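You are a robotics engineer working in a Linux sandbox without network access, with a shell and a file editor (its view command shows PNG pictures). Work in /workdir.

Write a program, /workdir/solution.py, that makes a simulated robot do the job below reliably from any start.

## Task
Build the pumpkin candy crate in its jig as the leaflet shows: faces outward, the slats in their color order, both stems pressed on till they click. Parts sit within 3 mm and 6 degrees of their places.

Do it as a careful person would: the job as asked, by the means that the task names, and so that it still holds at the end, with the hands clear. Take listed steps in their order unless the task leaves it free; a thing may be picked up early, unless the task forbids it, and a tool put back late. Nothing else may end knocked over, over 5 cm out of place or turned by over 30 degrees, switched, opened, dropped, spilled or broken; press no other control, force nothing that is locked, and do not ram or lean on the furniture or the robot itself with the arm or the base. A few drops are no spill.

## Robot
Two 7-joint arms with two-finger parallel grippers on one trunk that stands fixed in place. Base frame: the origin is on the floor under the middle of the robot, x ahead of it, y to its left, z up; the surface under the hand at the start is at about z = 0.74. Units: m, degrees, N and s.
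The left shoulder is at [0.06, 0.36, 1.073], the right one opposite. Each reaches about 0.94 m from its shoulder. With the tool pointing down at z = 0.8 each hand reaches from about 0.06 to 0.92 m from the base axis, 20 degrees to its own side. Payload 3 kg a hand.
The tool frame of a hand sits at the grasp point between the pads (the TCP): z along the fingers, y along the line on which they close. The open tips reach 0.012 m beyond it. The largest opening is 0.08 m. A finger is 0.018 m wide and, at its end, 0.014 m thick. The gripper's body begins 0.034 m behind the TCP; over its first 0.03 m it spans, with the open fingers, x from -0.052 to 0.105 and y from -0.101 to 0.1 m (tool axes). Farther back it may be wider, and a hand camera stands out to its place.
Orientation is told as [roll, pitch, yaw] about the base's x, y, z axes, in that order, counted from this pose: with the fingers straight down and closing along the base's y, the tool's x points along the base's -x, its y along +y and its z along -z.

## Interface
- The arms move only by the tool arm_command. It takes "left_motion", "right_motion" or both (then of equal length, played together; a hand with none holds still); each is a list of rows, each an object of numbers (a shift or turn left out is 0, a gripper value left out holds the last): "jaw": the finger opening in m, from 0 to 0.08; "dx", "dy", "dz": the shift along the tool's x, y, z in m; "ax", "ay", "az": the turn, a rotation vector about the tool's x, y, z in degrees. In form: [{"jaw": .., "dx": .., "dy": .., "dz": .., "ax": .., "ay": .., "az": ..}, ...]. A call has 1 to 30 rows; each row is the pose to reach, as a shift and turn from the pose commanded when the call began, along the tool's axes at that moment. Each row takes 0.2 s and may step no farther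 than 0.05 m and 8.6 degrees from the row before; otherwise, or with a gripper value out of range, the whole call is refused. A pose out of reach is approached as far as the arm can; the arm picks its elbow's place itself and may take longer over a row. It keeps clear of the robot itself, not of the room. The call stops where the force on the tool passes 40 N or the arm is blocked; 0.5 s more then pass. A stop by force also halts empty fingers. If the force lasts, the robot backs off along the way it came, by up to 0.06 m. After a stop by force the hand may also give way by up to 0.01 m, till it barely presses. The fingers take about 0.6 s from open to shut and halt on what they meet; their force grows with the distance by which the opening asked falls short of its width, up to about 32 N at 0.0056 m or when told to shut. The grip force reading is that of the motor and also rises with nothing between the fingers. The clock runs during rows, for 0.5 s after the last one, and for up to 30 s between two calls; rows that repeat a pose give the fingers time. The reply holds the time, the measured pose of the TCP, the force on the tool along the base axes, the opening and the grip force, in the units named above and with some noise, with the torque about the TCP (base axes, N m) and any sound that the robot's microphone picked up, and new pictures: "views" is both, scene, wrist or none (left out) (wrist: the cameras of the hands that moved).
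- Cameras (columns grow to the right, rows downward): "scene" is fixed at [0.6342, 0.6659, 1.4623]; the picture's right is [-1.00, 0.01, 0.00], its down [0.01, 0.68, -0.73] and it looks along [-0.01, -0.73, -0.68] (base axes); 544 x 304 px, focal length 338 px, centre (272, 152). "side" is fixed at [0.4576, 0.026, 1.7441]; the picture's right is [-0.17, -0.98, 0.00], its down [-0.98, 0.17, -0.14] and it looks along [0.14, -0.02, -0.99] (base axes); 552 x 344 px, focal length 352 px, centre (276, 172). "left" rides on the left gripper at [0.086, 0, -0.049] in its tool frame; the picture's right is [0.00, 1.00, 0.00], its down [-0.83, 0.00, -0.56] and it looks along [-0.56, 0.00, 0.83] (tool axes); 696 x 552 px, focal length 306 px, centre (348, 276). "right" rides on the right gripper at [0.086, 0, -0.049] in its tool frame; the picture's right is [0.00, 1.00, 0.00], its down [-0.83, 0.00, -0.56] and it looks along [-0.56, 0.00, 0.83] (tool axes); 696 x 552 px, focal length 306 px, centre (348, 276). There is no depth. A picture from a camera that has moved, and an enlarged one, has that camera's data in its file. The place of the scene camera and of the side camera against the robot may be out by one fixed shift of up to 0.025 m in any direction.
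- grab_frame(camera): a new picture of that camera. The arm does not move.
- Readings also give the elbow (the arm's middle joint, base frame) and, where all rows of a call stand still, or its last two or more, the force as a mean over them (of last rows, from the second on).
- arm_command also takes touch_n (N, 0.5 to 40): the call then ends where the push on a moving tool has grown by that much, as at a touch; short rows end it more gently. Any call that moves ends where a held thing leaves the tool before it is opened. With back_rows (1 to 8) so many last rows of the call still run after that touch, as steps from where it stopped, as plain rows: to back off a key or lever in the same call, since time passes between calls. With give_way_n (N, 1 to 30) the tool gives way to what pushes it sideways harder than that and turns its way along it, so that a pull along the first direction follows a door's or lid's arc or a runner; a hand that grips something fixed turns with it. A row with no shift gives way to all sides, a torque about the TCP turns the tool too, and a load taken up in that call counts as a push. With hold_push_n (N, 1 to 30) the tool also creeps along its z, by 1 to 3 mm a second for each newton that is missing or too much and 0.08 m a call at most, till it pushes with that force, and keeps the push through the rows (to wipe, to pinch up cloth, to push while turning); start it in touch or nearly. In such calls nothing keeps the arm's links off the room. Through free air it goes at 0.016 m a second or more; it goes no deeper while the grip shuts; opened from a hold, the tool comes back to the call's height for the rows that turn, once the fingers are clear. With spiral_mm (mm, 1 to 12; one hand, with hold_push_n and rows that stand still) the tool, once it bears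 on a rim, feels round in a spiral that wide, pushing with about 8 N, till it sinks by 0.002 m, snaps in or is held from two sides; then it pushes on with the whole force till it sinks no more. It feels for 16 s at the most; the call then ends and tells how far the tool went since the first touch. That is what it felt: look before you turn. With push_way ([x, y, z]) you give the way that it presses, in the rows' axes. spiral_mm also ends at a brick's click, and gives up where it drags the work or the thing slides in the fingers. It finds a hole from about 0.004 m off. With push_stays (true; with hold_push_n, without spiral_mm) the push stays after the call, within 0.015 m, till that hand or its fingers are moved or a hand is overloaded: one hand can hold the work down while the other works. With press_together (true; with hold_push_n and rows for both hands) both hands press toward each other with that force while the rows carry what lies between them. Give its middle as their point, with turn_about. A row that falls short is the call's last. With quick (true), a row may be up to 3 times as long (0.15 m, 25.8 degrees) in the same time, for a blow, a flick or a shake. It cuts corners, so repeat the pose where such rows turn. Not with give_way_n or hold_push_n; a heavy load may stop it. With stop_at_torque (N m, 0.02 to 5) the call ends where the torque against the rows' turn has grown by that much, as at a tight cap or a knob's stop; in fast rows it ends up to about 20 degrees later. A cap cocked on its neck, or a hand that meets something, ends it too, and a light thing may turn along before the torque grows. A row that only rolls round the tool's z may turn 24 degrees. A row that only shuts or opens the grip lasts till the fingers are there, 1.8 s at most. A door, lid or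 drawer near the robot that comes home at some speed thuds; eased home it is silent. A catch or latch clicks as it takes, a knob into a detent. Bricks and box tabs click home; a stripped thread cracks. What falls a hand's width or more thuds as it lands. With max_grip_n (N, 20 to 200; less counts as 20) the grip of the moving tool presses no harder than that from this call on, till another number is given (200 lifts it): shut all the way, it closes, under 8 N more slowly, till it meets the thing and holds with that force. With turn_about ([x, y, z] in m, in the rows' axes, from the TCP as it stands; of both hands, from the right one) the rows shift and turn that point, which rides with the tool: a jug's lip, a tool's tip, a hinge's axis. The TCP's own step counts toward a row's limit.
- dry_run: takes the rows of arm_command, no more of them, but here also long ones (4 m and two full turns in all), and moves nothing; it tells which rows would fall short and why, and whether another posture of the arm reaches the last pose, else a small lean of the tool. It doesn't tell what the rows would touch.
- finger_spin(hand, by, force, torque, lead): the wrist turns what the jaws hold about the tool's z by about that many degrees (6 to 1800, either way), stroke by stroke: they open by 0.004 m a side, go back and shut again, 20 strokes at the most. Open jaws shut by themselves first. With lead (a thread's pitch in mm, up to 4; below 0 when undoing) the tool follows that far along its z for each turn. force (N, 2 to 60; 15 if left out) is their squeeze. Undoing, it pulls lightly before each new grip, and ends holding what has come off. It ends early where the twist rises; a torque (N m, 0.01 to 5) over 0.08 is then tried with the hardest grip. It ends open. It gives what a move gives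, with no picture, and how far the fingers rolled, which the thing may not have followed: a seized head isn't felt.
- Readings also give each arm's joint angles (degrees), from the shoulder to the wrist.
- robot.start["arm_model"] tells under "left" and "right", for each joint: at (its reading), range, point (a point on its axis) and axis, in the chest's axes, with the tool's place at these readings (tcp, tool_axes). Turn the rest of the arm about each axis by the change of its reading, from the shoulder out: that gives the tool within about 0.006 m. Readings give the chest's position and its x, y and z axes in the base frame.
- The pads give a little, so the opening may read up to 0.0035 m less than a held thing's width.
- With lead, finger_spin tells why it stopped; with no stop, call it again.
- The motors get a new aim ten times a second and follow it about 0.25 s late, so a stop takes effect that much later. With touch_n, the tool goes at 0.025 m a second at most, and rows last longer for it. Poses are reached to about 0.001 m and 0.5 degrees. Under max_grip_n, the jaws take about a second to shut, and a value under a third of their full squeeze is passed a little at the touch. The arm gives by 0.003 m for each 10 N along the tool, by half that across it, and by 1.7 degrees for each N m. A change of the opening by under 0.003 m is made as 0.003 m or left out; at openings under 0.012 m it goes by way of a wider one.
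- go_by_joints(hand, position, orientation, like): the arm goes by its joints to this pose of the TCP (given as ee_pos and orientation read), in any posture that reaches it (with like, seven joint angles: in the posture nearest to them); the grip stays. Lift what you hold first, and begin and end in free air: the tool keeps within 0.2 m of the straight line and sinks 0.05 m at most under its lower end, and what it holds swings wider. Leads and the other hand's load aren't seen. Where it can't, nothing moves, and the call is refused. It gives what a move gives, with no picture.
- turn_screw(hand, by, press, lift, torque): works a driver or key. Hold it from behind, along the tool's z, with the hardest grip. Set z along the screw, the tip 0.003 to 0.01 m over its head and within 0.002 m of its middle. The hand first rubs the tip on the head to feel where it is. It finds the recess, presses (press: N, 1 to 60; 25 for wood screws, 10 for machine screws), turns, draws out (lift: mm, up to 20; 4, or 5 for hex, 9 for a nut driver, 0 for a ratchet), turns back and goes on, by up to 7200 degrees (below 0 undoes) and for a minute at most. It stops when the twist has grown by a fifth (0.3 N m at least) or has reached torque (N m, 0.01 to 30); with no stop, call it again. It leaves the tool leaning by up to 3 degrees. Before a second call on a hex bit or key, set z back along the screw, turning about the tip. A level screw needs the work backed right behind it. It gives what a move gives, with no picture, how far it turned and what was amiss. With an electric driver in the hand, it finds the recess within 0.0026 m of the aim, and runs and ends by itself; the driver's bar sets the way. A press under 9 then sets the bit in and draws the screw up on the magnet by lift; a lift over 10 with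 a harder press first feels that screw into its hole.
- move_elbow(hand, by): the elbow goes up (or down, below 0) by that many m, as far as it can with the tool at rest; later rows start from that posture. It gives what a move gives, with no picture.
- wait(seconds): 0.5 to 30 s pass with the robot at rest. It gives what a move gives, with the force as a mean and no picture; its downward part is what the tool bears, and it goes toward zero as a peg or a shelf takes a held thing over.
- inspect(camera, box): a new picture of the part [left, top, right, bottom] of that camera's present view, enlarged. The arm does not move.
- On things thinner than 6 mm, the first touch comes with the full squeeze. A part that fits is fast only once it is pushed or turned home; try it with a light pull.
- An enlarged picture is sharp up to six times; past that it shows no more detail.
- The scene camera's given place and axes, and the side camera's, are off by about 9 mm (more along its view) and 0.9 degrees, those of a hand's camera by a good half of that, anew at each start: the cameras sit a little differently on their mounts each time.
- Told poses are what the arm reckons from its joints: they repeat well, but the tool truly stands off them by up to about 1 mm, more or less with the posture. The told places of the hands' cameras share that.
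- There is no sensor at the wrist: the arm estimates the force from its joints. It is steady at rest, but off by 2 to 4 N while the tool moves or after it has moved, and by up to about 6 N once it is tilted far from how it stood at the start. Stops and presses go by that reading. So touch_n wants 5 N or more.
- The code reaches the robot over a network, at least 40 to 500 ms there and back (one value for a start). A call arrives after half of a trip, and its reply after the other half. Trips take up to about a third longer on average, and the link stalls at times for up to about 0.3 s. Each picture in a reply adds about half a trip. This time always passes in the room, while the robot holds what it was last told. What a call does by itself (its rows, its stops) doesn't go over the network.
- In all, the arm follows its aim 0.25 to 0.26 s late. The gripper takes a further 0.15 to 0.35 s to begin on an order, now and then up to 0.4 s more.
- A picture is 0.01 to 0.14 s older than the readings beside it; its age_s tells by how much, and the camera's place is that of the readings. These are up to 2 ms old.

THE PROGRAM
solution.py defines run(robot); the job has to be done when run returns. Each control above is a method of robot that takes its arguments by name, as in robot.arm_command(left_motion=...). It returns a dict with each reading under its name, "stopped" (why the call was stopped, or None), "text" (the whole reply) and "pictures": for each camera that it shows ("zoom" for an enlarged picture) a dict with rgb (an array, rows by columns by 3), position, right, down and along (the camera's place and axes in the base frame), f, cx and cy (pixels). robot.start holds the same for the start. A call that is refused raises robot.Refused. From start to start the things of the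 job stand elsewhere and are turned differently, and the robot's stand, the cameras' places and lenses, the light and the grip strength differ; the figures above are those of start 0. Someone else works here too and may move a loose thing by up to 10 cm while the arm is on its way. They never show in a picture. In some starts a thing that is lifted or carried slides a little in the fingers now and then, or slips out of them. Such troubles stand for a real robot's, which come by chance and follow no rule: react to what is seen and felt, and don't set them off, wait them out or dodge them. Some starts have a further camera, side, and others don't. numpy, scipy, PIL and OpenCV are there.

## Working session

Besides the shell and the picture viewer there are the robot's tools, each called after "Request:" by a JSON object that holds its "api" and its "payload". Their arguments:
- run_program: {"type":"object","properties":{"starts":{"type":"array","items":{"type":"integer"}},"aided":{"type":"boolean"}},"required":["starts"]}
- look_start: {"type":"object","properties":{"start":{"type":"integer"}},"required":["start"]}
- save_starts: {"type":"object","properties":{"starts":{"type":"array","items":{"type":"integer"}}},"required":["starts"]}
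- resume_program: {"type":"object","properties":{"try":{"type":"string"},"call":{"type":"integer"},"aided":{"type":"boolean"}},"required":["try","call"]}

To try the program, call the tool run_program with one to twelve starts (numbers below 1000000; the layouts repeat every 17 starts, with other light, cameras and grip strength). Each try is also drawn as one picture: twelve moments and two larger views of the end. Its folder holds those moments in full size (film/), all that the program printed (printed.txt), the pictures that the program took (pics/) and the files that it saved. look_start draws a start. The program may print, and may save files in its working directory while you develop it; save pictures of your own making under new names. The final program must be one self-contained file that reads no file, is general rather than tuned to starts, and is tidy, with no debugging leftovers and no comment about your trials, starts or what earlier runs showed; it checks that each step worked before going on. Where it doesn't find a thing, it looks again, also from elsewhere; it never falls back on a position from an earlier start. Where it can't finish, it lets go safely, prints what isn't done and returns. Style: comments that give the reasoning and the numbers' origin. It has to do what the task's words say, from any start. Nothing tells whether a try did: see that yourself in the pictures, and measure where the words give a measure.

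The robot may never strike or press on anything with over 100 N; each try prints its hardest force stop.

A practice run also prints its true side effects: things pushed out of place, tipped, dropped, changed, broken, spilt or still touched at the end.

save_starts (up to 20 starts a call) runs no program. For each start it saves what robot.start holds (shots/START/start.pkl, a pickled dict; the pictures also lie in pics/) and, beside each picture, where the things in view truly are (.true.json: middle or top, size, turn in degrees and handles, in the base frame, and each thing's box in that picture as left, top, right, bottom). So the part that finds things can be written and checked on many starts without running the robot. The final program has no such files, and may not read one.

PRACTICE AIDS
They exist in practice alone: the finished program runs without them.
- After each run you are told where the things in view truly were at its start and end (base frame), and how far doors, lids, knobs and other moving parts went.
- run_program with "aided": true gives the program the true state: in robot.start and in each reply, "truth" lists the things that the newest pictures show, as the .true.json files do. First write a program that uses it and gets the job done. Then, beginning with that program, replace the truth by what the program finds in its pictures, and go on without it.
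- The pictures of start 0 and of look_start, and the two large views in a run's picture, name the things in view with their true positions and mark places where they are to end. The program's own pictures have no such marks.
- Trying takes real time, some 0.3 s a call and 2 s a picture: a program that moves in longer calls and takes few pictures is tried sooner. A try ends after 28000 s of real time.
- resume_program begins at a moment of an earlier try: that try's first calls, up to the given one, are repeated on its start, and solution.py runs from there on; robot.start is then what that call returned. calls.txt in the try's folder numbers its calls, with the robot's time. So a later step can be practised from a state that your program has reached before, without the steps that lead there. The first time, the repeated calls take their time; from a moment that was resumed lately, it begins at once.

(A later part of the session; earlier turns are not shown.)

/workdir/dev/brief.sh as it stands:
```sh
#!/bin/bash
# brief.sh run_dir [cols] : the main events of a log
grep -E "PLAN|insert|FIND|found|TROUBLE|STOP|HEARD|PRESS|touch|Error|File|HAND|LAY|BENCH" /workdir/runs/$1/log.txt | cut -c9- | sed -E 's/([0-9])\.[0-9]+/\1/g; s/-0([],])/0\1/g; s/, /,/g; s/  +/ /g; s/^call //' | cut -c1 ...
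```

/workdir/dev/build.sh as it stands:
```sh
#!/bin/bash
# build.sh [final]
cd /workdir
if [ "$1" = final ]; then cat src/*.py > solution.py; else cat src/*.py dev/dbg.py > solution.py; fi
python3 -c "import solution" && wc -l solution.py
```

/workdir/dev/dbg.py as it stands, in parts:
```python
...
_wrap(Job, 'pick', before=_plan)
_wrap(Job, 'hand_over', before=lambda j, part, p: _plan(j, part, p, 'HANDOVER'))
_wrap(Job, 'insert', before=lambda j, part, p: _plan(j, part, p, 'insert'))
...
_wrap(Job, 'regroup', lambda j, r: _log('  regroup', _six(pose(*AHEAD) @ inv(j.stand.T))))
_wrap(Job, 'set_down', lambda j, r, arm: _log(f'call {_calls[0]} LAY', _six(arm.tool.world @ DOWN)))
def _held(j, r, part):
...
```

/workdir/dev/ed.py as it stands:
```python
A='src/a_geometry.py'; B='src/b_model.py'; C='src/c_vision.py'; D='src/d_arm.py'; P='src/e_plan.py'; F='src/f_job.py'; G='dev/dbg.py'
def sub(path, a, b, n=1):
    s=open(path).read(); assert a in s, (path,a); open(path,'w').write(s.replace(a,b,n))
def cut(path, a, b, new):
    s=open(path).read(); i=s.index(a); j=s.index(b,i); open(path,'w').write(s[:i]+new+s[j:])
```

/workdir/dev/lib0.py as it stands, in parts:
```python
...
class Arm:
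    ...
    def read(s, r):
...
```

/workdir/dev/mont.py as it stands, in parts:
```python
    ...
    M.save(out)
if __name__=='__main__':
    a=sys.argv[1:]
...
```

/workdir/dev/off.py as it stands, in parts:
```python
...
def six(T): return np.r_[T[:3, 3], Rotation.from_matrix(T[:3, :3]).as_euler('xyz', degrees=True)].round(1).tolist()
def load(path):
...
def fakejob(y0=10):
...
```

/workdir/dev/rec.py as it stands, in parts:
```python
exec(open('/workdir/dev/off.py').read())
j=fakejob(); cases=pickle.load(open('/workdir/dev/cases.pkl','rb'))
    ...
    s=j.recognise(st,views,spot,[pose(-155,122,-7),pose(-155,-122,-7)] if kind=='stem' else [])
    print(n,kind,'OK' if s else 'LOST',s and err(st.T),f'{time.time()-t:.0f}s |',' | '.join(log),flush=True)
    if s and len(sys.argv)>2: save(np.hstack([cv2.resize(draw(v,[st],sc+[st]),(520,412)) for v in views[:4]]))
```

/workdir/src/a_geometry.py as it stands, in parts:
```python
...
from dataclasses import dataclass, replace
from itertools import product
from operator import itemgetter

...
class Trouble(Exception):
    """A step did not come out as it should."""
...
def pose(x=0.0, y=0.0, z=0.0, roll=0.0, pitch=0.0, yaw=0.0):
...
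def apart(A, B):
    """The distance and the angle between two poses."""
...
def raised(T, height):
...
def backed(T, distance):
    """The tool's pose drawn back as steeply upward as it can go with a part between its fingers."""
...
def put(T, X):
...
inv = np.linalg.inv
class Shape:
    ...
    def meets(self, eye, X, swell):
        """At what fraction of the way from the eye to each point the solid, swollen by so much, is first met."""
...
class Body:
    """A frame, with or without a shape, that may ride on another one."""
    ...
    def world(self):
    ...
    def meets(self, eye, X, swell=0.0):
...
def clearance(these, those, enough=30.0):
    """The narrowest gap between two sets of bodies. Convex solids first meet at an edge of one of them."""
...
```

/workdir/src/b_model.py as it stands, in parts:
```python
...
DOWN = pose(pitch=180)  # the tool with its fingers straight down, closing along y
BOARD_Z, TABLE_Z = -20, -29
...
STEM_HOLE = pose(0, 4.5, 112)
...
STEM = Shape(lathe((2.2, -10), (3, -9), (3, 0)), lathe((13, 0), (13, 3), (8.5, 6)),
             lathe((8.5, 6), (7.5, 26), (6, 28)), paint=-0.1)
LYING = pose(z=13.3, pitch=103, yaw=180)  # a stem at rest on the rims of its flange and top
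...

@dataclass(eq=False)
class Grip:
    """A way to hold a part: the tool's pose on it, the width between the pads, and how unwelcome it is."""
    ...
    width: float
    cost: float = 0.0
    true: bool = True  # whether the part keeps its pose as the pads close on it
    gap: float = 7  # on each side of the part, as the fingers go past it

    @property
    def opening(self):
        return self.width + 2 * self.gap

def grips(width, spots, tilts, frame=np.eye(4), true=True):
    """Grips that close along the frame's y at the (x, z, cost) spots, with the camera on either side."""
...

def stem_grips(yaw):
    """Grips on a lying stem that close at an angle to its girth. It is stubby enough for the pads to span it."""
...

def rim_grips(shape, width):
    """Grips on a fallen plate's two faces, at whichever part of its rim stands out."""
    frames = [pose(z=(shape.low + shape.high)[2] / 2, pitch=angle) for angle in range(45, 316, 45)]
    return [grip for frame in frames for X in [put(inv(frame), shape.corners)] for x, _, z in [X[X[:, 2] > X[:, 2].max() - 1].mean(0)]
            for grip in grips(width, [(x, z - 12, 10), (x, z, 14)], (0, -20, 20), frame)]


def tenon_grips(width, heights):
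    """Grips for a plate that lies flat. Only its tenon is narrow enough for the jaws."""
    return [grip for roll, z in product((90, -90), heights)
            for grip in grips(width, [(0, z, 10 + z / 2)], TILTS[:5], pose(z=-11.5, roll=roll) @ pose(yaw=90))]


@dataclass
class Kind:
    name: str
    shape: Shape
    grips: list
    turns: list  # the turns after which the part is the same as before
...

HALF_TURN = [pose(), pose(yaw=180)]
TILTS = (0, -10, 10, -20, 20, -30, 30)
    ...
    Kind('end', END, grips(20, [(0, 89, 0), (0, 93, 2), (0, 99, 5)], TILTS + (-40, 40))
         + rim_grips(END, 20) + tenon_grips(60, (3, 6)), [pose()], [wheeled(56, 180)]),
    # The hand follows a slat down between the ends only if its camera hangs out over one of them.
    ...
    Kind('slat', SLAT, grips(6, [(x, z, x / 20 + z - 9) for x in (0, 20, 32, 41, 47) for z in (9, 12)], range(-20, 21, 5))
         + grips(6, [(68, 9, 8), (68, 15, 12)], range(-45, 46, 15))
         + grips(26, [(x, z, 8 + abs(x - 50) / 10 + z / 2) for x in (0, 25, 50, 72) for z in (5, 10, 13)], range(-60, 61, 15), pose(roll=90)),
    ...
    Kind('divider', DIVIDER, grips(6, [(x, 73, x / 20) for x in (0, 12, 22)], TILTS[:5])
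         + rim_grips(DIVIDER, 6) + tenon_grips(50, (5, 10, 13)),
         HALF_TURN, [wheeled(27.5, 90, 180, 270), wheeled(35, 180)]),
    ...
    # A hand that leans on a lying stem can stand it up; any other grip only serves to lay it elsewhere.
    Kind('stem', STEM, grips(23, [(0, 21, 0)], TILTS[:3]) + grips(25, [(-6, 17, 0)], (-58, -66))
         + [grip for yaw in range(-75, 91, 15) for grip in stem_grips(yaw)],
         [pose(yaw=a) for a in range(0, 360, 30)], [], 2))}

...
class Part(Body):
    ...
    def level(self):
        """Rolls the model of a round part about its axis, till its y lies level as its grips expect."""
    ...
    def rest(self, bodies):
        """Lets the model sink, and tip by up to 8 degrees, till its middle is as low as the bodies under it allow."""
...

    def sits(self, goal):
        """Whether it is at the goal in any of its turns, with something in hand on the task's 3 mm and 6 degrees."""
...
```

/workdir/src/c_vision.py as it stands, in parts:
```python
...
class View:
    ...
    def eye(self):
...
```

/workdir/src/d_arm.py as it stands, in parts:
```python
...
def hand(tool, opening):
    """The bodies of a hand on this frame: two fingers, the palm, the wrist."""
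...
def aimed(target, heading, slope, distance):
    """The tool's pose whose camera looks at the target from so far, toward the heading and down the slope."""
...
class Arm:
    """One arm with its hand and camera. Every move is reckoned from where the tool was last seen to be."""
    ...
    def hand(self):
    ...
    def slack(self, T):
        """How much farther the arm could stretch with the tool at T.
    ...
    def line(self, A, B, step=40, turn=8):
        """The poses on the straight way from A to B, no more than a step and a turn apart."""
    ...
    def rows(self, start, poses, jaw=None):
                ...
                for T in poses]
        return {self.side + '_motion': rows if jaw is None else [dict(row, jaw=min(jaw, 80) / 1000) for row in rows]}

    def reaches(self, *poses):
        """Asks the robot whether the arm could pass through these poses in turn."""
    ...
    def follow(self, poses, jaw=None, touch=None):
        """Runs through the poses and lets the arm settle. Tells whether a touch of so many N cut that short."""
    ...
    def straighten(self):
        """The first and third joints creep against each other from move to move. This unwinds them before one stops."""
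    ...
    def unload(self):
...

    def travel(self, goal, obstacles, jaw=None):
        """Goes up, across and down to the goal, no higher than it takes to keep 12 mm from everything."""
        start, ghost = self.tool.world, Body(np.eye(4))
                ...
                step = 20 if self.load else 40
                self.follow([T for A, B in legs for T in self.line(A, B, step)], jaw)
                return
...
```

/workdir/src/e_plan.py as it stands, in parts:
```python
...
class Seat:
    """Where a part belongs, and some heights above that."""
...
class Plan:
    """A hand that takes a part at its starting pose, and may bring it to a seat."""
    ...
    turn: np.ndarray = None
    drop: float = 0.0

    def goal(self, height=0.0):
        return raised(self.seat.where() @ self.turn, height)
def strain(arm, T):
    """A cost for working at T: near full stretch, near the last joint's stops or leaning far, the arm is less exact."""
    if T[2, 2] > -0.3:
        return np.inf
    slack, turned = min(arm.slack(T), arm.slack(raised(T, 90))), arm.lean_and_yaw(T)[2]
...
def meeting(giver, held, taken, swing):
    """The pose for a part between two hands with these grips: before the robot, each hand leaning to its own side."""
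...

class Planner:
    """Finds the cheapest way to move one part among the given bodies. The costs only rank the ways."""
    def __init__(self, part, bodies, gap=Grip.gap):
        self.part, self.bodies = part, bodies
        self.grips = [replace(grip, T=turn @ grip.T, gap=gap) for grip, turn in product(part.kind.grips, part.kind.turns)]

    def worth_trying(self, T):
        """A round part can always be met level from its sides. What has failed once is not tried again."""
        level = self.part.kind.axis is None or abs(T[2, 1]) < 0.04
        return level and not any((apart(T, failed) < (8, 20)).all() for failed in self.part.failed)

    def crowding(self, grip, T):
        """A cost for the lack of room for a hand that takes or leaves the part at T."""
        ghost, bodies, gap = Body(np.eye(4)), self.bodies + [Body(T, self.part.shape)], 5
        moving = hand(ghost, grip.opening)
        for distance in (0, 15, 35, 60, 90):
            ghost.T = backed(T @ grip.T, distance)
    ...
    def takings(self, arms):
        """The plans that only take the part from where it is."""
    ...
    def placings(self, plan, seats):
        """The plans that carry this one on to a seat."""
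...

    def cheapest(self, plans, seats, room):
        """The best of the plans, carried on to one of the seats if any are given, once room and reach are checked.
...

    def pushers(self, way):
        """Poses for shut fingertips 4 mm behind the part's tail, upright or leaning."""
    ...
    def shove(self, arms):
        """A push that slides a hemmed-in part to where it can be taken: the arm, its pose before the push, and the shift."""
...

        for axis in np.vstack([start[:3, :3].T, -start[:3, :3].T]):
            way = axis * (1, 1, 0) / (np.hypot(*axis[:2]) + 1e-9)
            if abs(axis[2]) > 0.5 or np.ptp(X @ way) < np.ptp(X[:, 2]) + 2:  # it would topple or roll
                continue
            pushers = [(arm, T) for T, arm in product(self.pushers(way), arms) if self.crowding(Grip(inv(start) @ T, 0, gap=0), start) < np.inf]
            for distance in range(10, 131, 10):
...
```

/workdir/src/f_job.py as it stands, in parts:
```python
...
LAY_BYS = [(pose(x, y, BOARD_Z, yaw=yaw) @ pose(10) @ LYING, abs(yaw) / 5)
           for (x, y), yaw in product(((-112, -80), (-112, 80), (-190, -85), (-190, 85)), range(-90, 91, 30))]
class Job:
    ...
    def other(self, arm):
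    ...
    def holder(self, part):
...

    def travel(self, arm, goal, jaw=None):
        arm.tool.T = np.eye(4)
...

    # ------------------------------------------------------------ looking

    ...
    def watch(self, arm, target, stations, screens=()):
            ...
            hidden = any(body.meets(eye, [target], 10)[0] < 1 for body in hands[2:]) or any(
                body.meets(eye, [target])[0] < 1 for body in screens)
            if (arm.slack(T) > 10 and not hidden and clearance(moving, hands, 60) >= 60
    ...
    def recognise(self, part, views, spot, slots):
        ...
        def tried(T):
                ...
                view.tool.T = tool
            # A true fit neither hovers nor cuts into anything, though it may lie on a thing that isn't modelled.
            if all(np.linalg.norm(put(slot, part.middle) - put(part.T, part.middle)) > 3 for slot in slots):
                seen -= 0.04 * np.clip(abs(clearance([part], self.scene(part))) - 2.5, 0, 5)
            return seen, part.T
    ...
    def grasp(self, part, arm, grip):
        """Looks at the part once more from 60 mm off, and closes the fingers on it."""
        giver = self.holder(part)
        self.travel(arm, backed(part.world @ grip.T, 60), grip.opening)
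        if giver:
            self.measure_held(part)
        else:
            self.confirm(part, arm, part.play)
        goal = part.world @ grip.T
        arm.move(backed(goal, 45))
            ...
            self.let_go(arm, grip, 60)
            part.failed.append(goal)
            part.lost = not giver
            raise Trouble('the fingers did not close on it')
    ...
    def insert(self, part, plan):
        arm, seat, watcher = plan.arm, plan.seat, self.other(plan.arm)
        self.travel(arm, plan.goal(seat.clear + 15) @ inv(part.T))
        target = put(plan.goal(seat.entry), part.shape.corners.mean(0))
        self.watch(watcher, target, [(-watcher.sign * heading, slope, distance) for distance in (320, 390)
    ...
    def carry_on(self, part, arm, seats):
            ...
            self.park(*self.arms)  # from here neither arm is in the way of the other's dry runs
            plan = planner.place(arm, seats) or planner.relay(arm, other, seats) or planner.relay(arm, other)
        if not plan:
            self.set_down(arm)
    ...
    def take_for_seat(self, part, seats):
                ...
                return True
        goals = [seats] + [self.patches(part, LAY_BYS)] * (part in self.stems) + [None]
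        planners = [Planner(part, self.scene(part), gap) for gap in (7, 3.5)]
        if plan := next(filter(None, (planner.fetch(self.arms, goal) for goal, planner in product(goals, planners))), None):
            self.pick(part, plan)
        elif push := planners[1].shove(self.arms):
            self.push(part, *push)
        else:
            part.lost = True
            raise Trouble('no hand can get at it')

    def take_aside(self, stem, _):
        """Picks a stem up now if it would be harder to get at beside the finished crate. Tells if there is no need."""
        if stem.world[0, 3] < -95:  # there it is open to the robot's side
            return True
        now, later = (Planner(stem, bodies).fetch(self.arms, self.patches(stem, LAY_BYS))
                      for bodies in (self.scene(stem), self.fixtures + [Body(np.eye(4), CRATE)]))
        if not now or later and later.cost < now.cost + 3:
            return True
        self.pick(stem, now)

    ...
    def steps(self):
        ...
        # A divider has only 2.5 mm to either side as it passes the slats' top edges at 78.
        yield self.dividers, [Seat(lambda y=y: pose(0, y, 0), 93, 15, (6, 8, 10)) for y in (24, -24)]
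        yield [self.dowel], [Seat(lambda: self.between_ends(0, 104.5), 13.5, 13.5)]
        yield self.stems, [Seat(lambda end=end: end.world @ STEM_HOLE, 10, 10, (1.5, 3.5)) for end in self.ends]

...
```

```bash
cd /workdir; cat > /tmp/e.py <<'E'
exec(open('dev/ed.py').read())
# --- twins, hidden targets
sub(F,"""            # A true fit neither hovers nor cuts into anything, though it may lie on a thing that isn't modelled.
            if all(np.linalg.norm(put(slot, part.middle) - put(part.T, part.middle)) > 3 for slot in slots):
""","""            if any(part.near(twin.world, 5) for twin in self.scene(part) if twin.shape is part.shape):
                return 0, T
            # A true fit neither hovers nor cuts into anything, though it may lie on a thing that isn't modelled.
            if not any(part.near(slot, 3) for slot in slots):
""")
sub(B,"    def sits(self, goal):",'''    def near(self, T, distance):
        return np.linalg.norm(put(T, self.middle) - put(self.world, self.middle)) < distance

    def sits(self, goal):''')
sub(F,"body.meets(eye, [target])[0] < 1 for body in screens)","body.meets(eye, [target])[0] < 1 - 25 / distance for body in screens)")

# --- low routes
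sub(D,'''    def travel(self, goal, obstacles, jaw=None):
        """Goes up, across and down to the goal, no higher than it takes to keep 12 mm from everything."""''',
'''    def travel(self, goal, obstacles, jaw=None, land=True):
        """Goes up, across and, if it is to land, down to the goal; no higher than keeps it 12 mm from everything."""''')
sub(D,"self.follow([T for A, B in legs for T in self.line(A, B, step)], jaw)","self.follow([T for A, B in (legs if land else legs[:-1]) for T in self.line(A, B, step)], jaw)")
cut(F,"    def travel(self, arm","    # ------------------------------------------------------------ looking",'''    def travel(self, arm, goal, jaw=None, land=True):
        arm.tool.T = np.eye(4)
        arm.travel(goal, self.obstacles(arm), jaw, land)

    def park(self, *arms):
        """Takes the hands out of each other's way, the higher one first. One with a load keeps low over the board."""
        for arm in sorted(arms, key=lambda arm: -arm.tool.world[2, 3]):
            post = aimed((-50, 40 * arm.sign, 0), -60 * arm.sign, 45, 600)
            if arm.load:
                self.travel(arm, pose(-130, 270 * arm.sign, 100, yaw=-45 * arm.sign) @ DOWN, land=False)
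                continue
            if apart(arm.tool.world, post)[0] > 10:
                self.travel(arm, post)
            arm.straighten()

''')
sub(P,"    cost: float = 0.0\n    turns: list = None","    lead: tuple = None  # from the seat to where the part is lifted, so that it is carried low and not over the crate\n    cost: float = 0.0\n    turns: list = None")
sub(F,"""        self.travel(arm, plan.goal(seat.clear + 15) @ inv(part.T))
""","""        if seat.lead:
            with suppress(Trouble) if False else suppress():
                self.travel(arm, pose(*seat.lead) @ plan.goal() @ inv(part.T), land=False)
        self.travel(arm, plan.goal(seat.clear + 15) @ inv(part.T))
""".replace("            with suppress(Trouble) if False else suppress():\n    ",""))
sub(F,"93, 15, (6, 8, 10)) for y in (24, -24)]","93, 15, (6, 8, 10), (-125, 0, 0)) for y in (24, -24)]")
sub(F,"""[Seat(lambda end=end: end.world @ STEM_HOLE, 10, 10, (1.5, 3.5)) for end in self.ends]""",
"""[Seat(lambda s=s: max((end.world @ STEM_HOLE for end in self.ends), key=lambda T: s * T[1, 3]),
                                10, 10, (1.5, 3.5), (-60, 45 * s, -112)) for s in (1, -1)]""")

# --- grips
sub(B,"        return self.width + 2 * self.gap","        return min(self.width + 2 * self.gap, 80)")
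sub(D,"dict(row, jaw=min(jaw, 80) / 1000)","dict(row, jaw=jaw / 1000)")
cut(B,"def rim_grips(","@dataclass\nclass Kind",'''def rim_grips(shape, width):
    """Grips on a fallen plate's two faces, at whichever part of its rim stands out."""
    found = []
    for angle in range(45, 316, 45):
        frame = pose(z=(shape.low + shape.high)[2] / 2, pitch=angle)
        X = put(inv(frame), shape.corners)
        x, _, z = X[X[:, 2] > X[:, 2].max() - 1].mean(0)
        found += grips(width, [(x, z - 12, 10), (x, z, 14)], (0, -20, 20, -40, 40), frame)
    return found


def flat_grips(width, spot, heights):
    """Grips for a plate that lies on either face, across a spot at which it is narrow enough for the jaws."""
    return [grip for roll, z in product((90, -90), heights)
            for grip in grips(width, [(0, z, 10 + z / 2)], range(-60, 61, 15), spot @ pose(roll=roll, yaw=0) @ pose(yaw=90))]


''')
sub(B,"pose(roll=roll, yaw=0)","pose(roll=roll)")
sub(B,"tenon_grips(60, (3, 6))","flat_grips(60, TENON, (3, 6, 11))")
sub(B,"tenon_grips(50, (5, 10, 13)),","flat_grips(50, TENON, (5, 10, 13))\n         + flat_grips(70, pose(36, 0, 35, pitch=90), (5, 10, 13)),")
sub(B,"HALF_TURN = [","TENON = pose(z=-11.5)\nHALF_TURN = [")
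sub(B,"grips(6, [(68, 9, 8), (68, 15, 12)], range(-45, 46, 15))","grips(6, [(68, 9, 8), (68, 15, 12)], range(-45, 46, 15)) + grips(6, [(70, 0, 8), (79, 0, 12)], (60, 75, 90))")
sub(B,"grips(23, [(0, 21, 0)], TILTS[:3])","grips(23, [(0, 21, 0)], TILTS[:3]) + grips(25, [(0, 19, 3)], (-20, -32, -45))")
sub(P,"abs(T[2, 1]) < 0.04","abs(T[2, 1]) < 0.2")

# --- planner look-ahead
sub(P,"    drop: float = 0.0\n","    drop: float = 0.0\n    giver: Arm = None  # the hand that it is taken from\n")
cut(P,"    def cheapest(","    def pushers(",'''    def cheapest(self, plans, room, seats=None, finishers=None):
        """The best of the plans, once room and reach are checked; room gives the cost of taking the part by a plan.

        With seats, it has to go on to one of them. With finishers, one of those has to be able to take over.
        """
        best, limit, known = None, np.inf, {}
        ways = [(way, plan) for plan in plans for way in ([plan] if seats is None else self.placings(plan, seats))]
        for way, plan in sorted(ways, key=lambda pair: pair[0].cost):
            if way.cost >= limit:
                break
            if id(plan) not in known:
                known[id(plan)] = room(plan)
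            here = way.start @ way.grip.T
            cost, poses = way.cost + known[id(plan)], [] if way.arm.load else [backed(here, 60), here, raised(here, 40)]
            if cost < limit and seats:
                cost += self.crowding(way.grip, way.goal(way.drop))
                poses += [way.goal(height) @ way.grip.T for height in (way.seat.clear + 15, way.drop)]
            if (cost < limit and (finishers is None or self.passes_on(way, finishers)) and way.arm.reaches(*poses)
                    and (not way.giver or way.giver.reaches(way.start @ inv(self.part.T)))):
                best, limit = replace(way, cost=cost), cost
        return best

    def fetch(self, arms, seats=None, finishers=None):
        """The plan to take the part from where it lies."""
        return self.cheapest(self.takings(arms), lambda plan: self.crowding(plan.grip, plan.start), seats, finishers)

    def place(self, arm, seats):
        """The plan for the hand that holds the part, as it really sits in the fingers."""
        held = replace(arm.grip, T=inv(self.part.T))
        return self.cheapest([Plan(arm, held, self.part.world, 0)], lambda plan: 0, seats)

    def relay(self, giver, taker, seats=None, finishers=None):
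        """The plan for the other hand to take the part over in the air."""
        held = replace(giver.grip, T=inv(self.part.T))

        def room(plan):
            cost = squeeze(held, plan)
            return cost + self.crowding(plan.grip, plan.start) if cost < np.inf else cost

        return self.cheapest(meetings(giver, held, product([taker], self.grips)), room, seats, finishers)

    def finishers(self, arms, seats):
        """Up to twelve grips of each hand with which it could seat the part, in each of the part's turns."""
        found = []
        for arm in arms:
            ways = [way for grip in self.part.kind.grips for way in self.placings(Plan(arm, grip, np.eye(4), grip.cost), seats)
                    if way.drop == max(way.seat.drops)]
            roomy = (way for way in sorted(ways, key=attrgetter('cost')) if self.crowding(way.grip, way.goal(way.drop)) < np.inf)
            found += [(arm, replace(way.grip, T=turn @ way.grip.T)) for way in islice(roomy, 12) for turn in self.part.kind.turns]
        return found

    def passes_on(self, plan, finishers):
        return any(squeeze(plan.grip, relay) < 4 for relay in meetings(plan.arm, plan.grip, finishers))

''')
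sub(P,"class Planner:",'''def meetings(giver, held, takers):
    """The plans for those of the (arm, grip) pairs that are not the giver's to take a part from it."""
    for (taker, grip), swing in product(takers, (0, -35, 35)):
        if taker is not giver and held.T[:3, 2] @ grip.T[:3, 2] > -0.8:  # else neither could point downward
            T = meeting(giver, held.T, grip.T, swing)
            if (cost := grip.cost + abs(swing) / 10 + strain(giver, T @ held.T) + strain(taker, T @ grip.T)) < np.inf:
                yield Plan(taker, grip, T, cost, giver=giver)


def squeeze(held, plan):
    """A cost for the lack of room between two hands, as one comes for the part and the other withdraws."""
    given, taken, gap = plan.start @ held.T, plan.start @ plan.grip.T, 20
    for A, B in [(given @ pose(z=-d), taken) for d in (0, 25, 50)] + [(given, backed(taken, d)) for d in (20, 40, 60)]:
        gap = clearance(hand(Body(A), held.opening), hand(Body(B), plan.grip.opening), gap)
        if gap < 5:
            return np.inf
    return (20 - gap) / 3


class Planner:''')
sub(A,"from itertools import product\nfrom operator import itemgetter","from itertools import islice, product\nfrom operator import attrgetter, itemgetter")
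sub(F,"""            plan = planner.place(arm, seats) or planner.relay(arm, other, seats) or planner.relay(arm, other)
""","""            plan = (planner.place(arm, seats) or planner.relay(arm, other, seats)
                    or planner.relay(arm, other, finishers=planner.finishers([arm], seats)) or planner.relay(arm, other))
""")
cut(F,"        goals = [seats] + ","    def take_aside",'''        planners = [Planner(part, self.scene(part), gap) for gap in (7, 3.5)]

        def plans():
            """Straight to a seat if it can be; else a stem is laid out anew, and any other part changes hands."""
            yield from (planner.fetch(self.arms, seats) for planner in planners)
            onward = ({'seats': self.patches(part, LAY_BYS)} if part in self.stems
                      else {'finishers': planners[0].finishers(self.arms, seats)})
            yield from (planner.fetch(self.arms, **goal) for goal, planner in product((onward, {}), planners))

        if plan := next(filter(None, plans()), None):
            self.pick(part, plan)
        elif push := planners[1].shove(self.arms):
            self.push(part, *push)
        else:
            part.lost = True
            raise Trouble('no hand can get at it')

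''')
E
python3 /tmp/e.py && dev/build.sh && sed -n '/def insert/,/watch/p' src/f_job.py; cat /tmp/t12.py; grep -n "v0[0-9]* sup" runs/025_start45/log.txt | sed -n '/.*/p' | awk -F: '$1>75' | head -0; sed -n '/call 211 FIND/,/call 261/p' runs/025_start45/log.txt | cut -c9-120;  sed -n '/call 484 FIND/,/call 498/p' runs/025_start46/log.txt | cut -c9-120; dev/brief.sh 025_start41 150 | sed -n '/TROUBLE/,$p' | head -16
```

```text
1746 solution.py
    def insert(self, part, plan):
        arm, seat, watcher = plan.arm, plan.seat, self.other(plan.arm)
exec(open('dev/off.py').read())
def case(y0,T,n=1,kind='slat'):
    j=fakejob(y0); j.ends[0].T=pose(0,82);j.ends[1].T=pose(0,-82,yaw=180)
    j.slats=[j.slats[i] for i in (5,2,0,3,1,4)]
    for k in range(n): j.slats[k].T=pose(48*(-1)**k,0,13+26*(k//2),yaw=90)
    j.stems[0].T=pose(-155,122,-6); j.stems[0].lost=False
    p=j.slats[n] if kind=='slat' else j.dowel if kind=='dowel' else j.dividers[0]
    p.T=T; t=time.time()
    for _ in range(3):
        for gap in (7,3.5):
            pl=Planner(p,j.scene(p),gap); r=pl.fetch(j.arms)
            if r: print('  fetch',gap,r.arm.side,round(r.cost),six(p.T@r.grip.T@DOWN),round(time.time()-t)); return
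        r=pl.shove(j.arms)
        print('  shove',r and (r[0].side,six(r[1]@DOWN),r[2][:3,3].round()),round(time.time()-t))
        if not r: return
        v=r[2][:3,3]; p.T=pose(*v*(1-4/np.linalg.norm(v)))@p.T
for a in [(-90,pose(-83,-41,-7,pitch=3,yaw=98),6,"dowel"),(-90,pose(-112,7,-14,yaw=90),6,"dowel"),(60,pose(-69,0,-2,yaw=90),6,"dowel"),(60,pose(85,0,-14,yaw=90),6,"dowel"),(-90,pose(-104,84,-17,roll=90,yaw=99)),(10,pose(-75,235,-4,roll=90,yaw=90)),(10,pose(-107,235,-4,roll=90,yaw=90)),(10,pose(-100,0,-17,roll=90,yaw=90),3),(10,pose(-95,0,-14,yaw=90),6,'dowel'),(10,pose(-10,10,3,roll=90,yaw=10),0)]:
    print(six(a[1])); case(*a)
call 211 FIND black slat
  close-ups of [-50. 166.   0.] 0
      J 228 left [6, -18, 0, 127, 10, 66, -58] elbow [0.04, 0.3621, 1.3991] at [0.5353, 0.2865, 1.1607] [0.0, -1
  survey v036
  close-ups of [-66. 193.   4.] 4
  v037 sup 0.13 black slat [-54.9, 167.9, 139.4, 10.5, -0.6, 90.3] bias [-0.3  0.  -0.5] [-0.2 -0.2  0.3]
  v038 sup 0.17 black slat [-92.1, 235.8, -7.6, -7.5, 9.6, 88.5] bias [-0.4  0.  -0.5] [-0.2 -0.2  0.2]
  v039 sup 0.60 black slat [-66.2, 194.8, 4.4, 179.3, 8.4, 90.0] bias [-0.3  0.  -0.5] [-0.2 -0.2  0.3]
  v040 sup 0.60 black slat [-66.2, 194.8, 4.4, 179.5, 8.4, 90.0] bias [-0.3  0.  -0.5] [-0.2 -0.2  0.3]
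  found [-66.2, 194.8, 4.4, 179.5, 8.4, 90.0] axis [ 0.01 -0.15 -0.99]
call 261 PLAN black slat left cost 9.5 drop 0.0 w 6 grip [-68.0, 0.0, -9.0, 180.0, 15.0, 180.0] from [-66.3, 128
call 484 FIND stem
  close-ups of [-71.   7.   0.] 4
  v088 sup 0.50 stem [-84.1, 28.4, -9.3, 3.1, -5.4, -152.9] bias [-0.8  0.2 -0.5] [-0.8 -1.3  0.8]
  v089 sup 0.20 stem [-85.2, 28.5, -10.7, -16.9, 19.9, -21.2] bias [-0.4 -0.3 -1.1] [-0.6 -0.8  0.3]
  v090 sup 0.19 stem [-83.4, 29.3, -9.7, 9.9, 18.0, -148.7] bias [-0.4 -0.5 -1. ] [-0.6 -0.7  0.3]
  found [-84.1, 28.4, -9.3, 3.1, -5.4, -152.9] axis [0.06 0.09 0.99]
      J 498 left [9, -17, 3, 126, 10, 64, -52] elbow [0.0469, 0.3572, 1.3992] at [0.535, 0.2351, 1.1609] [0.0, -
call 498 TROUBLE no hand can get at it
173 TROUBLE it slipped from the fingers
176 FIND black slat
 found [42,228,-6,-88,3,-84] axis [0 0 0]
192 PLAN black slat left cost 18 drop 0 w 26 grip [0,-5,0,90,0,0] from [42,228,-1,1,3,-84] to None slack 34 34
706 HANDOVER black slat right cost 16 drop 8 w 6 grip [-47,0,9,0,0,0] from [-148,81,151,-45,0,170] to [-48,-47,30,0,0,89] slack 241 123
722 insert black slat right cost 10 drop 8 w 6 grip [-47,0,9,0,0,0] from [-148,82,150,-46,-1,169] to [-48,-47,30,0,0,89] slack 240 123
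767 PLAN green slat left cost 2 drop 0 w 6 grip [32,0,9,0,0,180] from [-49,267,5,0,0,-90] to [-47,31,48,0,0,-90] slack 132 37
774 insert green slat left cost 0 drop 0 w 6 grip [32,0,9,0,0,180] from [-49,267,30,0,0,-89] to [-47,31,48,0,0,-90] slack 135 37
800 PLAN green slat right cost 2 drop 0 w 6 grip [-32,0,9,0,0,0] from [-175,203,5,0,0,90] to [47,-31,48,0,0,89] slack 100 29
807 insert green slat right cost 1 drop 0 w 6 grip [-32,0,9,0,0,0] from [-175,203,29,0,0,90] to [47,-31,48,0,0,89] slack 104 29
832 PLAN purple slat left cost 1 drop 0 w 6 grip [0,0,9,0,-5,180] from [-7,235,5,0,-5,-90] to [-48,0,74,0,-5,-90] slack 88 31
839 insert purple slat left cost 1 drop 0 w 6 grip [0,0,9,0,-5,180] from [-6,235,30,0,-4,-89] to [-48,0,74,0,-5,-90] slack 91 31
864 PLAN purple slat right cost 2 drop 0 w 6 grip [-20,0,9,0,-5,0] from [-133,215,5,0,-5,90] to [48,-20,74,0,-5,89] slack 72 32
871 insert purple slat right cost 1 drop 0 w 6 grip [-20,0,9,0,-5,0] from [-132,215,30,0,-4,90] to [48,-20,74,0,-5,89] slack 76 32
901 PLAN divider right cost 8 drop 10 w 6 grip [0,0,73,0,0,0] from [-145,-190,71,0,0,0] to [0,24,83,0,0,0] slack 255 56
910 insert divider right cost 8 drop 10 w 6 grip [0,0,73,0,0,0] from [-145,-189,96,0,0,0] to [0,24,83,0,0,0] slack 257 56
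```

```bash
cd /workdir; cat > dev/sim.py <<'E'
# paper robot: python3 dev/sim.py kind first last   (planner + routes only, random resting poses)
exec(open('/workdir/dev/off.py').read())
import warnings, io, contextlib; warnings.filterwarnings('ignore')
LOG=[]; JOB=[None]
def follow(a,poses,jaw=None,touch=None):
    j=JOB[0]
    if jaw is not None: a.opening=jaw if jaw or not getattr(a,'want',0) else a.want
    worst=9
    for T in poses:
        if a.slack(T)<-1: LOG.append('REACH')
        a.tool=Body(np.eye(4),parent=Body(T))
        if a.load: a.load.parent=a.tool
        if j.check: worst=min(worst,clearance(a.hand(),j.scene(j.part)+j.other(a).hand(),2))
    if worst<-0.5: LOG.append(f'HIT{worst:.0f}')
    return False
Arm.follow=follow; Arm.straighten=lambda a:None
def wrap(name,tag):
    f=getattr(Job,name)
    def g(j,*a): LOG.append(tag(*a)); return f(j,*a)
    setattr(Job,name,g)
_g=Job.grasp
def grasp(j,part,arm,grip):
    arm.want=grip.width
    try: _g(j,part,arm,grip)
    finally: arm.want=0
Job.grasp=grasp
wrap('pick',lambda p,pl:f'pick{pl.arm.side[0]}{pl.grip.width:.0f}'); wrap('hand_over',lambda p,pl:f'hand{pl.grip.width:.0f}'); wrap('insert',lambda p,pl:'ins'); wrap('set_down',lambda a:'lay'); wrap('push',lambda p,a,T,s:f'push{np.linalg.norm(s[:3,3]):.0f}')
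if hasattr(Job,'drag'): wrap('drag',lambda p,a,T,s:f'drag{np.linalg.norm(s[:3,3]):.0f}')
Job.measure=lambda j,*a:True; Job.watch=lambda j,*a:True; Job.press=lambda j,*a:None; Job.regroup=lambda j:j.park(*j.arms)
def find(j,part,*a):
    part.lost=False
    for _ in range(6): part.rest(j.scene(part))
    part.level()
Job.find=find
_T=Trouble.__init__
def tr(s,*a): _T(s,*a); LOG.append('!'+a[0][:22]); 
Trouble.__init__=tr
def stage(y0,k):
    j=JOB[0]=fakejob(y0); j.check=False; j.part=None
    j.slats=[j.slats[i] for i in (5,2,0,3,1,4)]
    j.stems[0].T=pose(-155,122,-6); j.stems[1].T=pose(-190,-85,BOARD_Z)@pose(10)@LYING
    for s in j.stems: s.lost=False
    order=[(p,seats[i],seats) for parts,seats in j.steps() for i,p in enumerate(parts)]
    for p,seat,_ in order[:k]: p.T=seat.where(); j.placed[p]=seat
    j.park(*j.arms); j.part=order[k][0]; j.check=True
    return j,order[k][0],[s for s in order[k][2] if s not in j.placed.values()]
def dropped(j,part,rng,seats):
    a,b=put(part.world,part.middle),put(seats[0].where(),part.middle)
    while 1:
        xy=(a+(b-a)*rng.random()**1.5)[:2]+rng.normal(size=2)*45
        R={'end':[pose(roll=90),pose(roll=-90)],'divider':[pose(roll=90),pose(roll=-90)],'slat':[pose(roll=90)],'dowel':[pose()],'stem':[LYING]}[part.kind.name]
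        R=pose(yaw=rng.uniform(0,360) if part.kind.name not in('slat','dowel') else 90+rng.normal()*30)@R[rng.integers(len(R))]; R[:3,3]=0
        for z in range(-24,14,3):
            part.T=pose(*xy,z)@R@pose(*-part.middle)
            part.T=raised(part.T,z-put(part.T,part.shape.corners)[:,2].min())
            if clearance([part],j.scene(part),1)>0: break
        else: continue
        try:
            for _ in range(8): part.rest(j.scene(part))
        except Exception: continue
        if clearance([part],j.scene(part),1)>-1 and xy[0]>-290: return part.level()
KS={'end':(0,1),'slat':(2,3,4,5,6,7),'divider':(8,9),'dowel':(10,),'stem':(11,12)}
def run_case(kind,n,T=None,y0=None,k=None):
    rng=np.random.default_rng(n); y1=rng.choice([-90,-40,10,60]); k1=rng.choice(KS[kind]); y0=y1 if y0 is None else y0; k=k1 if k is None else k
    j,part,seats=stage(y0,k)
    if T is None: dropped(j,part,rng,seats)
    elif T is not 0: part.T=T; part.level()
    LOG.clear(); t=time.time(); c=put(part.T,part.middle).round(); s=[round(v) for v in six(part.T)]
    _take=j.take_for_seat
    def take(p,s):
        if sum(l.startswith('!no hand') for l in LOG)>=1 or len(LOG)>12: raise RuntimeError
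        return _take(p,s)
    try:
        with contextlib.redirect_stdout(io.StringIO()): j.deliver(part,seats,take)
        r='ok  '
    except (Trouble,RuntimeError): r='FAIL'
    print(r,kind,n,f'y0={y0} k={k}',s,f'{time.time()-t:.0f}s',' '.join(LOG[:14]),flush=True)
    return j,part
if __name__=='__main__' and len(sys.argv)>3:
    for n in range(int(sys.argv[2]),int(sys.argv[3])): run_case(sys.argv[1],n)
E
cat > /tmp/s1.py <<'E'
exec(open('/workdir/dev/sim.py').read())
run_case('slat',0,pose(-66.2,194.8,4.4,179.5,8.4,90),-40,3)
run_case('stem',0,pose(-84.1,28.4,-9.3,3.1,-5.4,-152.9),-90,11)
run_case('divider',0,pose(-124,-135,-8,78,-12,-153),60,8)
run_case('divider',0,pose(-103,-135,-8,89,-12,-154),60,8)
E
cat > /tmp/s2.py <<'E'
exec(open('/workdir/dev/sim.py').read())
for y0 in (-90,-40,10,60):
    for k in (8,9,11,12): run_case('divider' if k<10 else 'stem',0,0,y0,k)
E
(timeout 560 python3 /tmp/s1.py > /tmp/r1.txt 2>&1 & timeout 560 python3 /tmp/s2.py > /tmp/r2.txt 2>&1; wait); grep -v Warn /tmp/r1.txt /tmp/r2.txt -h | cut -c1-220
```

```text
ok   slat 0 y0=-40 k=3 [-66, 195, 4, 180, 8, 90] 9s pickr6 hand6 ins
ok   stem 0 y0=-90 k=11 [-84, 28, -9, 3, -5, -153] 5s pickl25 ins
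ok   divider 0 y0=60 k=8 [-124, -135, -8, 78, -12, -153] 24s push24 push14 pickr50 hand6 ins
ok   divider 0 y0=60 k=8 [-103, -135, -8, 89, -12, -154] 3s pickl70 hand6 ins
ok   divider 0 y0=-90 k=8 [-145, -190, -2, 0, 0, 0] 1s pickr6 ins
ok   divider 0 y0=-90 k=9 [-145, -275, -2, 0, 0, 0] 1s pickr6 ins
ok   stem 0 y0=-90 k=11 [-155, 122, -6, 0, 0, 0] 2s pickr23 ins
ok   stem 0 y0=-90 k=12 [-180, -85, -7, 180, 77, 0] 1s pickr25 ins
ok   divider 0 y0=-40 k=8 [-145, -190, -2, 0, 0, 0] 2s pickr6 ins
ok   divider 0 y0=-40 k=9 [-145, -275, -2, 0, 0, 0] 1s pickr6 ins
ok   stem 0 y0=-40 k=11 [-155, 122, -6, 0, 0, 0] 1s pickl23 ins
ok   stem 0 y0=-40 k=12 [-180, -85, -7, 180, 77, 0] 1s pickr25 ins
ok   divider 0 y0=10 k=8 [-145, -190, -2, 0, 0, 0] 2s pickr6 ins
ok   divider 0 y0=10 k=9 [-145, -275, -2, 0, 0, 0] 1s pickr6 ins
ok   stem 0 y0=10 k=11 [-155, 122, -6, 0, 0, 0] 1s pickl23 ins
ok   stem 0 y0=10 k=12 [-180, -85, -7, 180, 77, 0] 1s pickr25 ins
ok   divider 0 y0=60 k=8 [-145, -190, -2, 0, 0, 0] 2s pickl6 ins
FAIL divider 0 y0=60 k=9 [-145, -275, -2, 0, 0, 0] 10s pickl6 !there is no free way f pickl6 !there is no free way f pickl6 !there is no free way f pickl6 !there is no free way f pickl6 !there is no free way f pickl6 !th
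ok   stem 0 y0=60 k=11 [-155, 122, -6, 0, 0, 0] 2s pickl23 ins
ok   stem 0 y0=60 k=12 [-180, -85, -7, 180, 77, 0] 1s pickr25 ins
```

```bash
cd /workdir; cat > /tmp/s1.py <<'E'
exec(open('/workdir/dev/sim.py').read())
j,part,seats=stage(60,9)
p=Planner(part,j.scene(part)).fetch(j.arms,seats)
G=backed(part.world@p.grip.T,60); print(p.arm.side,six(G@DOWN),p.arm.slack(G),six(j.right.tool.world@DOWN))
for h in (0,30,60,100,200):
    T=raised(G,h); print(h,p.arm.slack(T),clearance(hand(Body(T),20),j.right.hand()),clearance(hand(Body(T),20),j.scene()))
E
python3 /tmp/s1.py; for n in 36 38 43; do dev/brief.sh 025_start$n 130 | grep "PLAN divider"; done
```

```text
left [-167.0, -275.0, 131.0, 0.0, 10.0, 180.0] 51.79254075413462 [-215.3, -326.3, 392.2, 0.0, -10.8, 60.0]
0 51.79254075413462 -0.8745714421003754 30.0
30 50.17318425948565 -16.359429119951216 30.0
60 47.21939935246837 -18.834231349819333 30.0
100 41.23646951036085 -43.01484039748536 30.0
200 16.488999013471926 -42.03960185730345 30.0
370 PLAN divider left cost 8 drop 10 w 6 grip [0,0,73,0,0,0] from [-145,-190,71,0,0,0] to [0,24,83,0,0,0] slack 73 63
412 PLAN divider right cost 10 drop 8 w 6 grip [-22,0,73,0,-10,0] from [-167,-275,71,0,-10,0] to [-22,-24,81,0,-10,0] slack 294 59
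409 PLAN divider left cost 8 drop 8 w 6 grip [0,0,73,0,0,0] from [-145,-190,71,0,0,0] to [0,24,81,0,0,0] slack 73 63
456 PLAN divider right cost 10 drop 10 w 6 grip [-22,0,73,0,0,0] from [-167,-275,71,0,0,0] to [-22,-24,83,0,0,0] slack 263 30
341 PLAN divider left cost 8 drop 10 w 6 grip [0,0,73,0,0,0] from [-145,-190,71,0,0,0] to [0,24,83,0,0,0] slack 73 63
384 PLAN divider right cost 9 drop 8 w 6 grip [-22,0,73,0,-10,0] from [-167,-275,71,0,-10,0] to [-22,-24,81,0,-10,0] slack 294 59<string>:67: SyntaxWarning: "is not" with 'int' literal. Did you mean "!="?
```

```bash
cd /workdir; cat > /tmp/e.py <<'E'
exec(open('dev/ed.py').read())
sub(P,"    if T[2, 2] > -0.3:\n","    if T[2, 2] > -0.3 or arm.sign * T[1, 3] < -240:  # beyond that the other hand is parked\n")
sub(F,"""        giver = self.holder(part)
        self.travel(arm, backed(part.world @ grip.T, 60), grip.opening)
""","""        giver = self.holder(part)
        part.failed.append(part.world @ grip.T)  # till it has worked
        self.travel(arm, backed(part.world @ grip.T, 60), grip.opening)
""")
sub(F,"            part.failed.append(goal)\n","")
sub(F,"        if giver:\n            giver.unload()\n","        part.failed.pop()\n        if giver:\n            giver.unload()\n")
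sub(F,"""        if giver:
            self.measure_held(part)
        else:
            self.confirm(part, arm, part.play)
""","""        if giver:
            self.measure_held(part)
        else:
            self.confirm(part, arm, part.play)
""")
sub('dev/sim.py',"elif T is not 0:","elif np.ndim(T):")
E
python3 /tmp/e.py
(timeout 570 python3 dev/sim.py divider 0 40 > /tmp/r1.txt 2>&1 & timeout 570 python3 dev/sim.py stem 0 60 > /tmp/r2.txt 2>&1; wait); for f in /tmp/r1.txt /tmp/r2.txt; do grep -c ^ok $f; grep -E "FAIL|HIT|REACH|!|Error" $f | cut -c1-200; done
```

```text
40
55
FAIL stem 7 y0=60 k=12 [-42, -118, 4, 180, 43, 97] 9s !no hand can get at it
ok   stem 12 y0=10 k=11 [-155, 55, 7, -180, 79, -18] 1s pickr25 HIT-4 HIT-1 ins
ok   stem 16 y0=10 k=12 [-98, -48, -7, 0, 87, 50] 8s pickl36 lay HIT-2 pickr25 ins
ok   stem 27 y0=-90 k=12 [-104, -139, -7, 180, 77, -26] 19s push14 pickr25 HIT-3 ins
ok   stem 30 y0=-90 k=11 [-153, 92, -9, 0, 59, 98] 1s pickr25 HIT-1 ins
ok   stem 31 y0=10 k=12 [-166, -139, 2, -180, 87, -116] 1s pickr25 HIT-1 ins
FAIL stem 34 y0=-90 k=11 [76, 116, -7, 180, 77, 173] 10s push64 !no hand can get at it
ok   stem 38 y0=-90 k=11 [-91, 119, -7, 180, 77, -25] 1s pickr26 ins HIT-1
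ok   stem 41 y0=10 k=12 [-156, -136, 8, 180, 52, 169] 24s pickr36 lay !there is nowhere to la lay pickl26 lay pickr25 ins
ok   stem 43 y0=10 k=12 [-225, -132, -16, 0, 77, 36] 6s pickl26 HIT-1 lay pickr25 ins
FAIL stem 44 y0=10 k=11 [-38, 106, 12, 180, 49, -60] 8s !no hand can get at it
FAIL stem 49 y0=-90 k=11 [-80, 28, 4, 0, 88, 58] 48s push24 !no hand can get at it
FAIL stem 50 y0=60 k=12 [-15, -139, -10, 0, 52, -91] 4s !no hand can get at it
ok   stem 59 y0=60 k=12 [-174, -127, -6, 180, 76, 38] 11s pickr30 HIT-2 HIT-1 lay pickr25 ins
```

```bash
cd /workdir; cat > /tmp/e.py <<'E'
exec(open('dev/ed.py').read())
cut(B,"def stem_grips(","def rim_grips(",'''def stem_grips(frame):
    """Grips on a fallen stem, closing along this frame's y. It is stubby enough for the pads to span it any way."""
    y, slant = put(inv(frame), STEM.corners)[:, 1], np.degrees(np.arcsin(min(abs(frame[2, 1]), 1)))
    frame, cost = frame @ pose(y=(y.min() + y.max()) / 2), slant / 15 + 20 * abs(frame[1, 2] * frame[2, 2]) * 0
    by_the_tips = [grips(np.ptp(y), [(x, 5.5, cost + 4)], [7.5 * x], frame, False) for x in (-6, 6)]  # for a far reach
    return sum(by_the_tips, grips(np.ptp(y), [(0, z, cost + z / 8) for z in (2.5, 5.5, 10)], range(-45, 46, 15), frame, slant < 1))


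'''.replace(" + 20 * abs(frame[1, 2] * frame[2, 2]) * 0",""))
sub(B,"\n         + [grip for yaw in range(-75, 91, 15) for grip in stem_grips(yaw)],"," + stem_grips(inv(LYING) @ pose(-10, 0, 11)),")
sub(P,"""product(part.kind.grips, part.kind.turns)]
""","""product(part.kind.grips, part.kind.turns)]
        if part.kind.name == 'stem':
            for yaw, roll in product(range(0, 180, 15), (0, -20, 20)):
                frame = inv(part.world) @ pose(*put(part.world, part.middle), roll=roll, yaw=yaw)
                self.grips += [replace(grip, gap=gap, cost=grip.cost + 1 + abs(roll) / 4, true=False) for grip in stem_grips(frame)]
""")
sub(P,"abs(T[2, 1]) < 0.2","abs(T[2, 1]) < 0.35")
sub(P,"""        moving = hand(ghost, grip.opening)
        for distance""","""        if clearance(hand(Body(T @ grip.T), grip.width)[:2], self.bodies, 1) < 0:  # the fingers would shut on something else
            return np.inf
        moving = hand(ghost, grip.opening)
        for distance""")
sub(P,"""        for axis in np.vstack([start[:3, :3].T, -start[:3, :3].T]):
            way = axis * (1, 1, 0) / (np.hypot(*axis[:2]) + 1e-9)
            if abs(axis[2]) > 0.5 or np.ptp(X @ way) < np.ptp(X[:, 2]) + 2:  # it would topple or roll
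                continue
""","""        axes = np.vstack([start[:3, :3].T, np.eye(3)])  # along the part, or along the crate's walls
        for axis in np.vstack([axes, -axes]):
            way = axis * (1, 1, 0) / (np.hypot(*axis[:2]) + 1e-9)
            if abs(axis[2]) > 0.5 or np.ptp(X @ way) < np.ptp(X[:, 2]) + 2 and part.kind.name != 'stem':  # it would roll off
                continue
""")
E
python3 /tmp/e.py; python3 - <<'E'
exec(open('/workdir/dev/off.py').read())
p=Part('stem',None); print(p.middle, put(LYING,p.middle))
E
(timeout 570 python3 dev/sim.py stem 0 30 > /tmp/r1.txt 2>&1 & timeout 570 python3 dev/sim.py stem 30 60 > /tmp/r2.txt 2>&1; wait); for f in /tmp/r1.txt /tmp/r2.txt; do grep -c ^ok $f; grep -E "FAIL|HIT|REACH|!|Error|push" $f | cut -c1-200; done
```

```text
[ 0.31 -0.16 11.67] [-11.3    0.16  10.37]
30
ok   stem 28 y0=10 k=12 [-31, -111, 11, 180, 77, -6] 44s pickr39 lay !there is nowhere to la lay pickl26 lay pickr25 ins
29
FAIL stem 34 y0=-90 k=11 [76, 116, -7, 180, 77, 173] 34s push64 !no hand can get at it
ok   stem 49 y0=-90 k=11 [-80, 28, 4, 0, 88, 58] 38s pickl33 HIT-1 lay pickl26 lay pickl25 ins
```

```bash
cd /workdir; (timeout 570 python3 dev/sim.py slat 0 40 > /tmp/r1.txt 2>&1 & (timeout 280 python3 dev/sim.py dowel 0 30; timeout 280 python3 dev/sim.py end 0 30) > /tmp/r2.txt 2>&1; wait); for f in /tmp/r1.txt /tmp/r2.txt; do cut -c1-8 $f | sort | uniq -c; grep -E "FAIL|HIT|REACH|!|Error|hand.*hand.*hand" $f | cut -c1-200; done
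```

```text
      4 FAIL sla
     36 ok   sla
FAIL slat 11 y0=-90 k=2 [96, 129, -12, 108, 3, 82] 39s push54 push24 !no hand can get at it
FAIL slat 22 y0=60 k=4 [87, 61, -9, 110, 3, 81] 23s push54 !no hand can get at it
FAIL slat 32 y0=60 k=2 [124, 30, -10, 95, 11, 29] 8s !no hand can get at it
FAIL slat 34 y0=-90 k=2 [162, 65, -26, 90, 0, 109] 9s !no hand can get at it
      1 FAIL dow
      2 FAIL end
     29 ok   dow
     28 ok   end
FAIL dowel 7 y0=60 k=10 [-84, 16, -14, 0, 0, 91] 72s push24 push14 push14 push14 push14 push14 push14 push14 push14 push14 push14 push14 push14
FAIL end 6 y0=-40 k=1 [107, -127, -7, 71, 12, -56] 45s push134 push134 push94 !no hand can get at it
FAIL end 26 y0=60 k=0 [104, -72, -7, 68, 8, -69] 27s push134 !no hand can get at it
```

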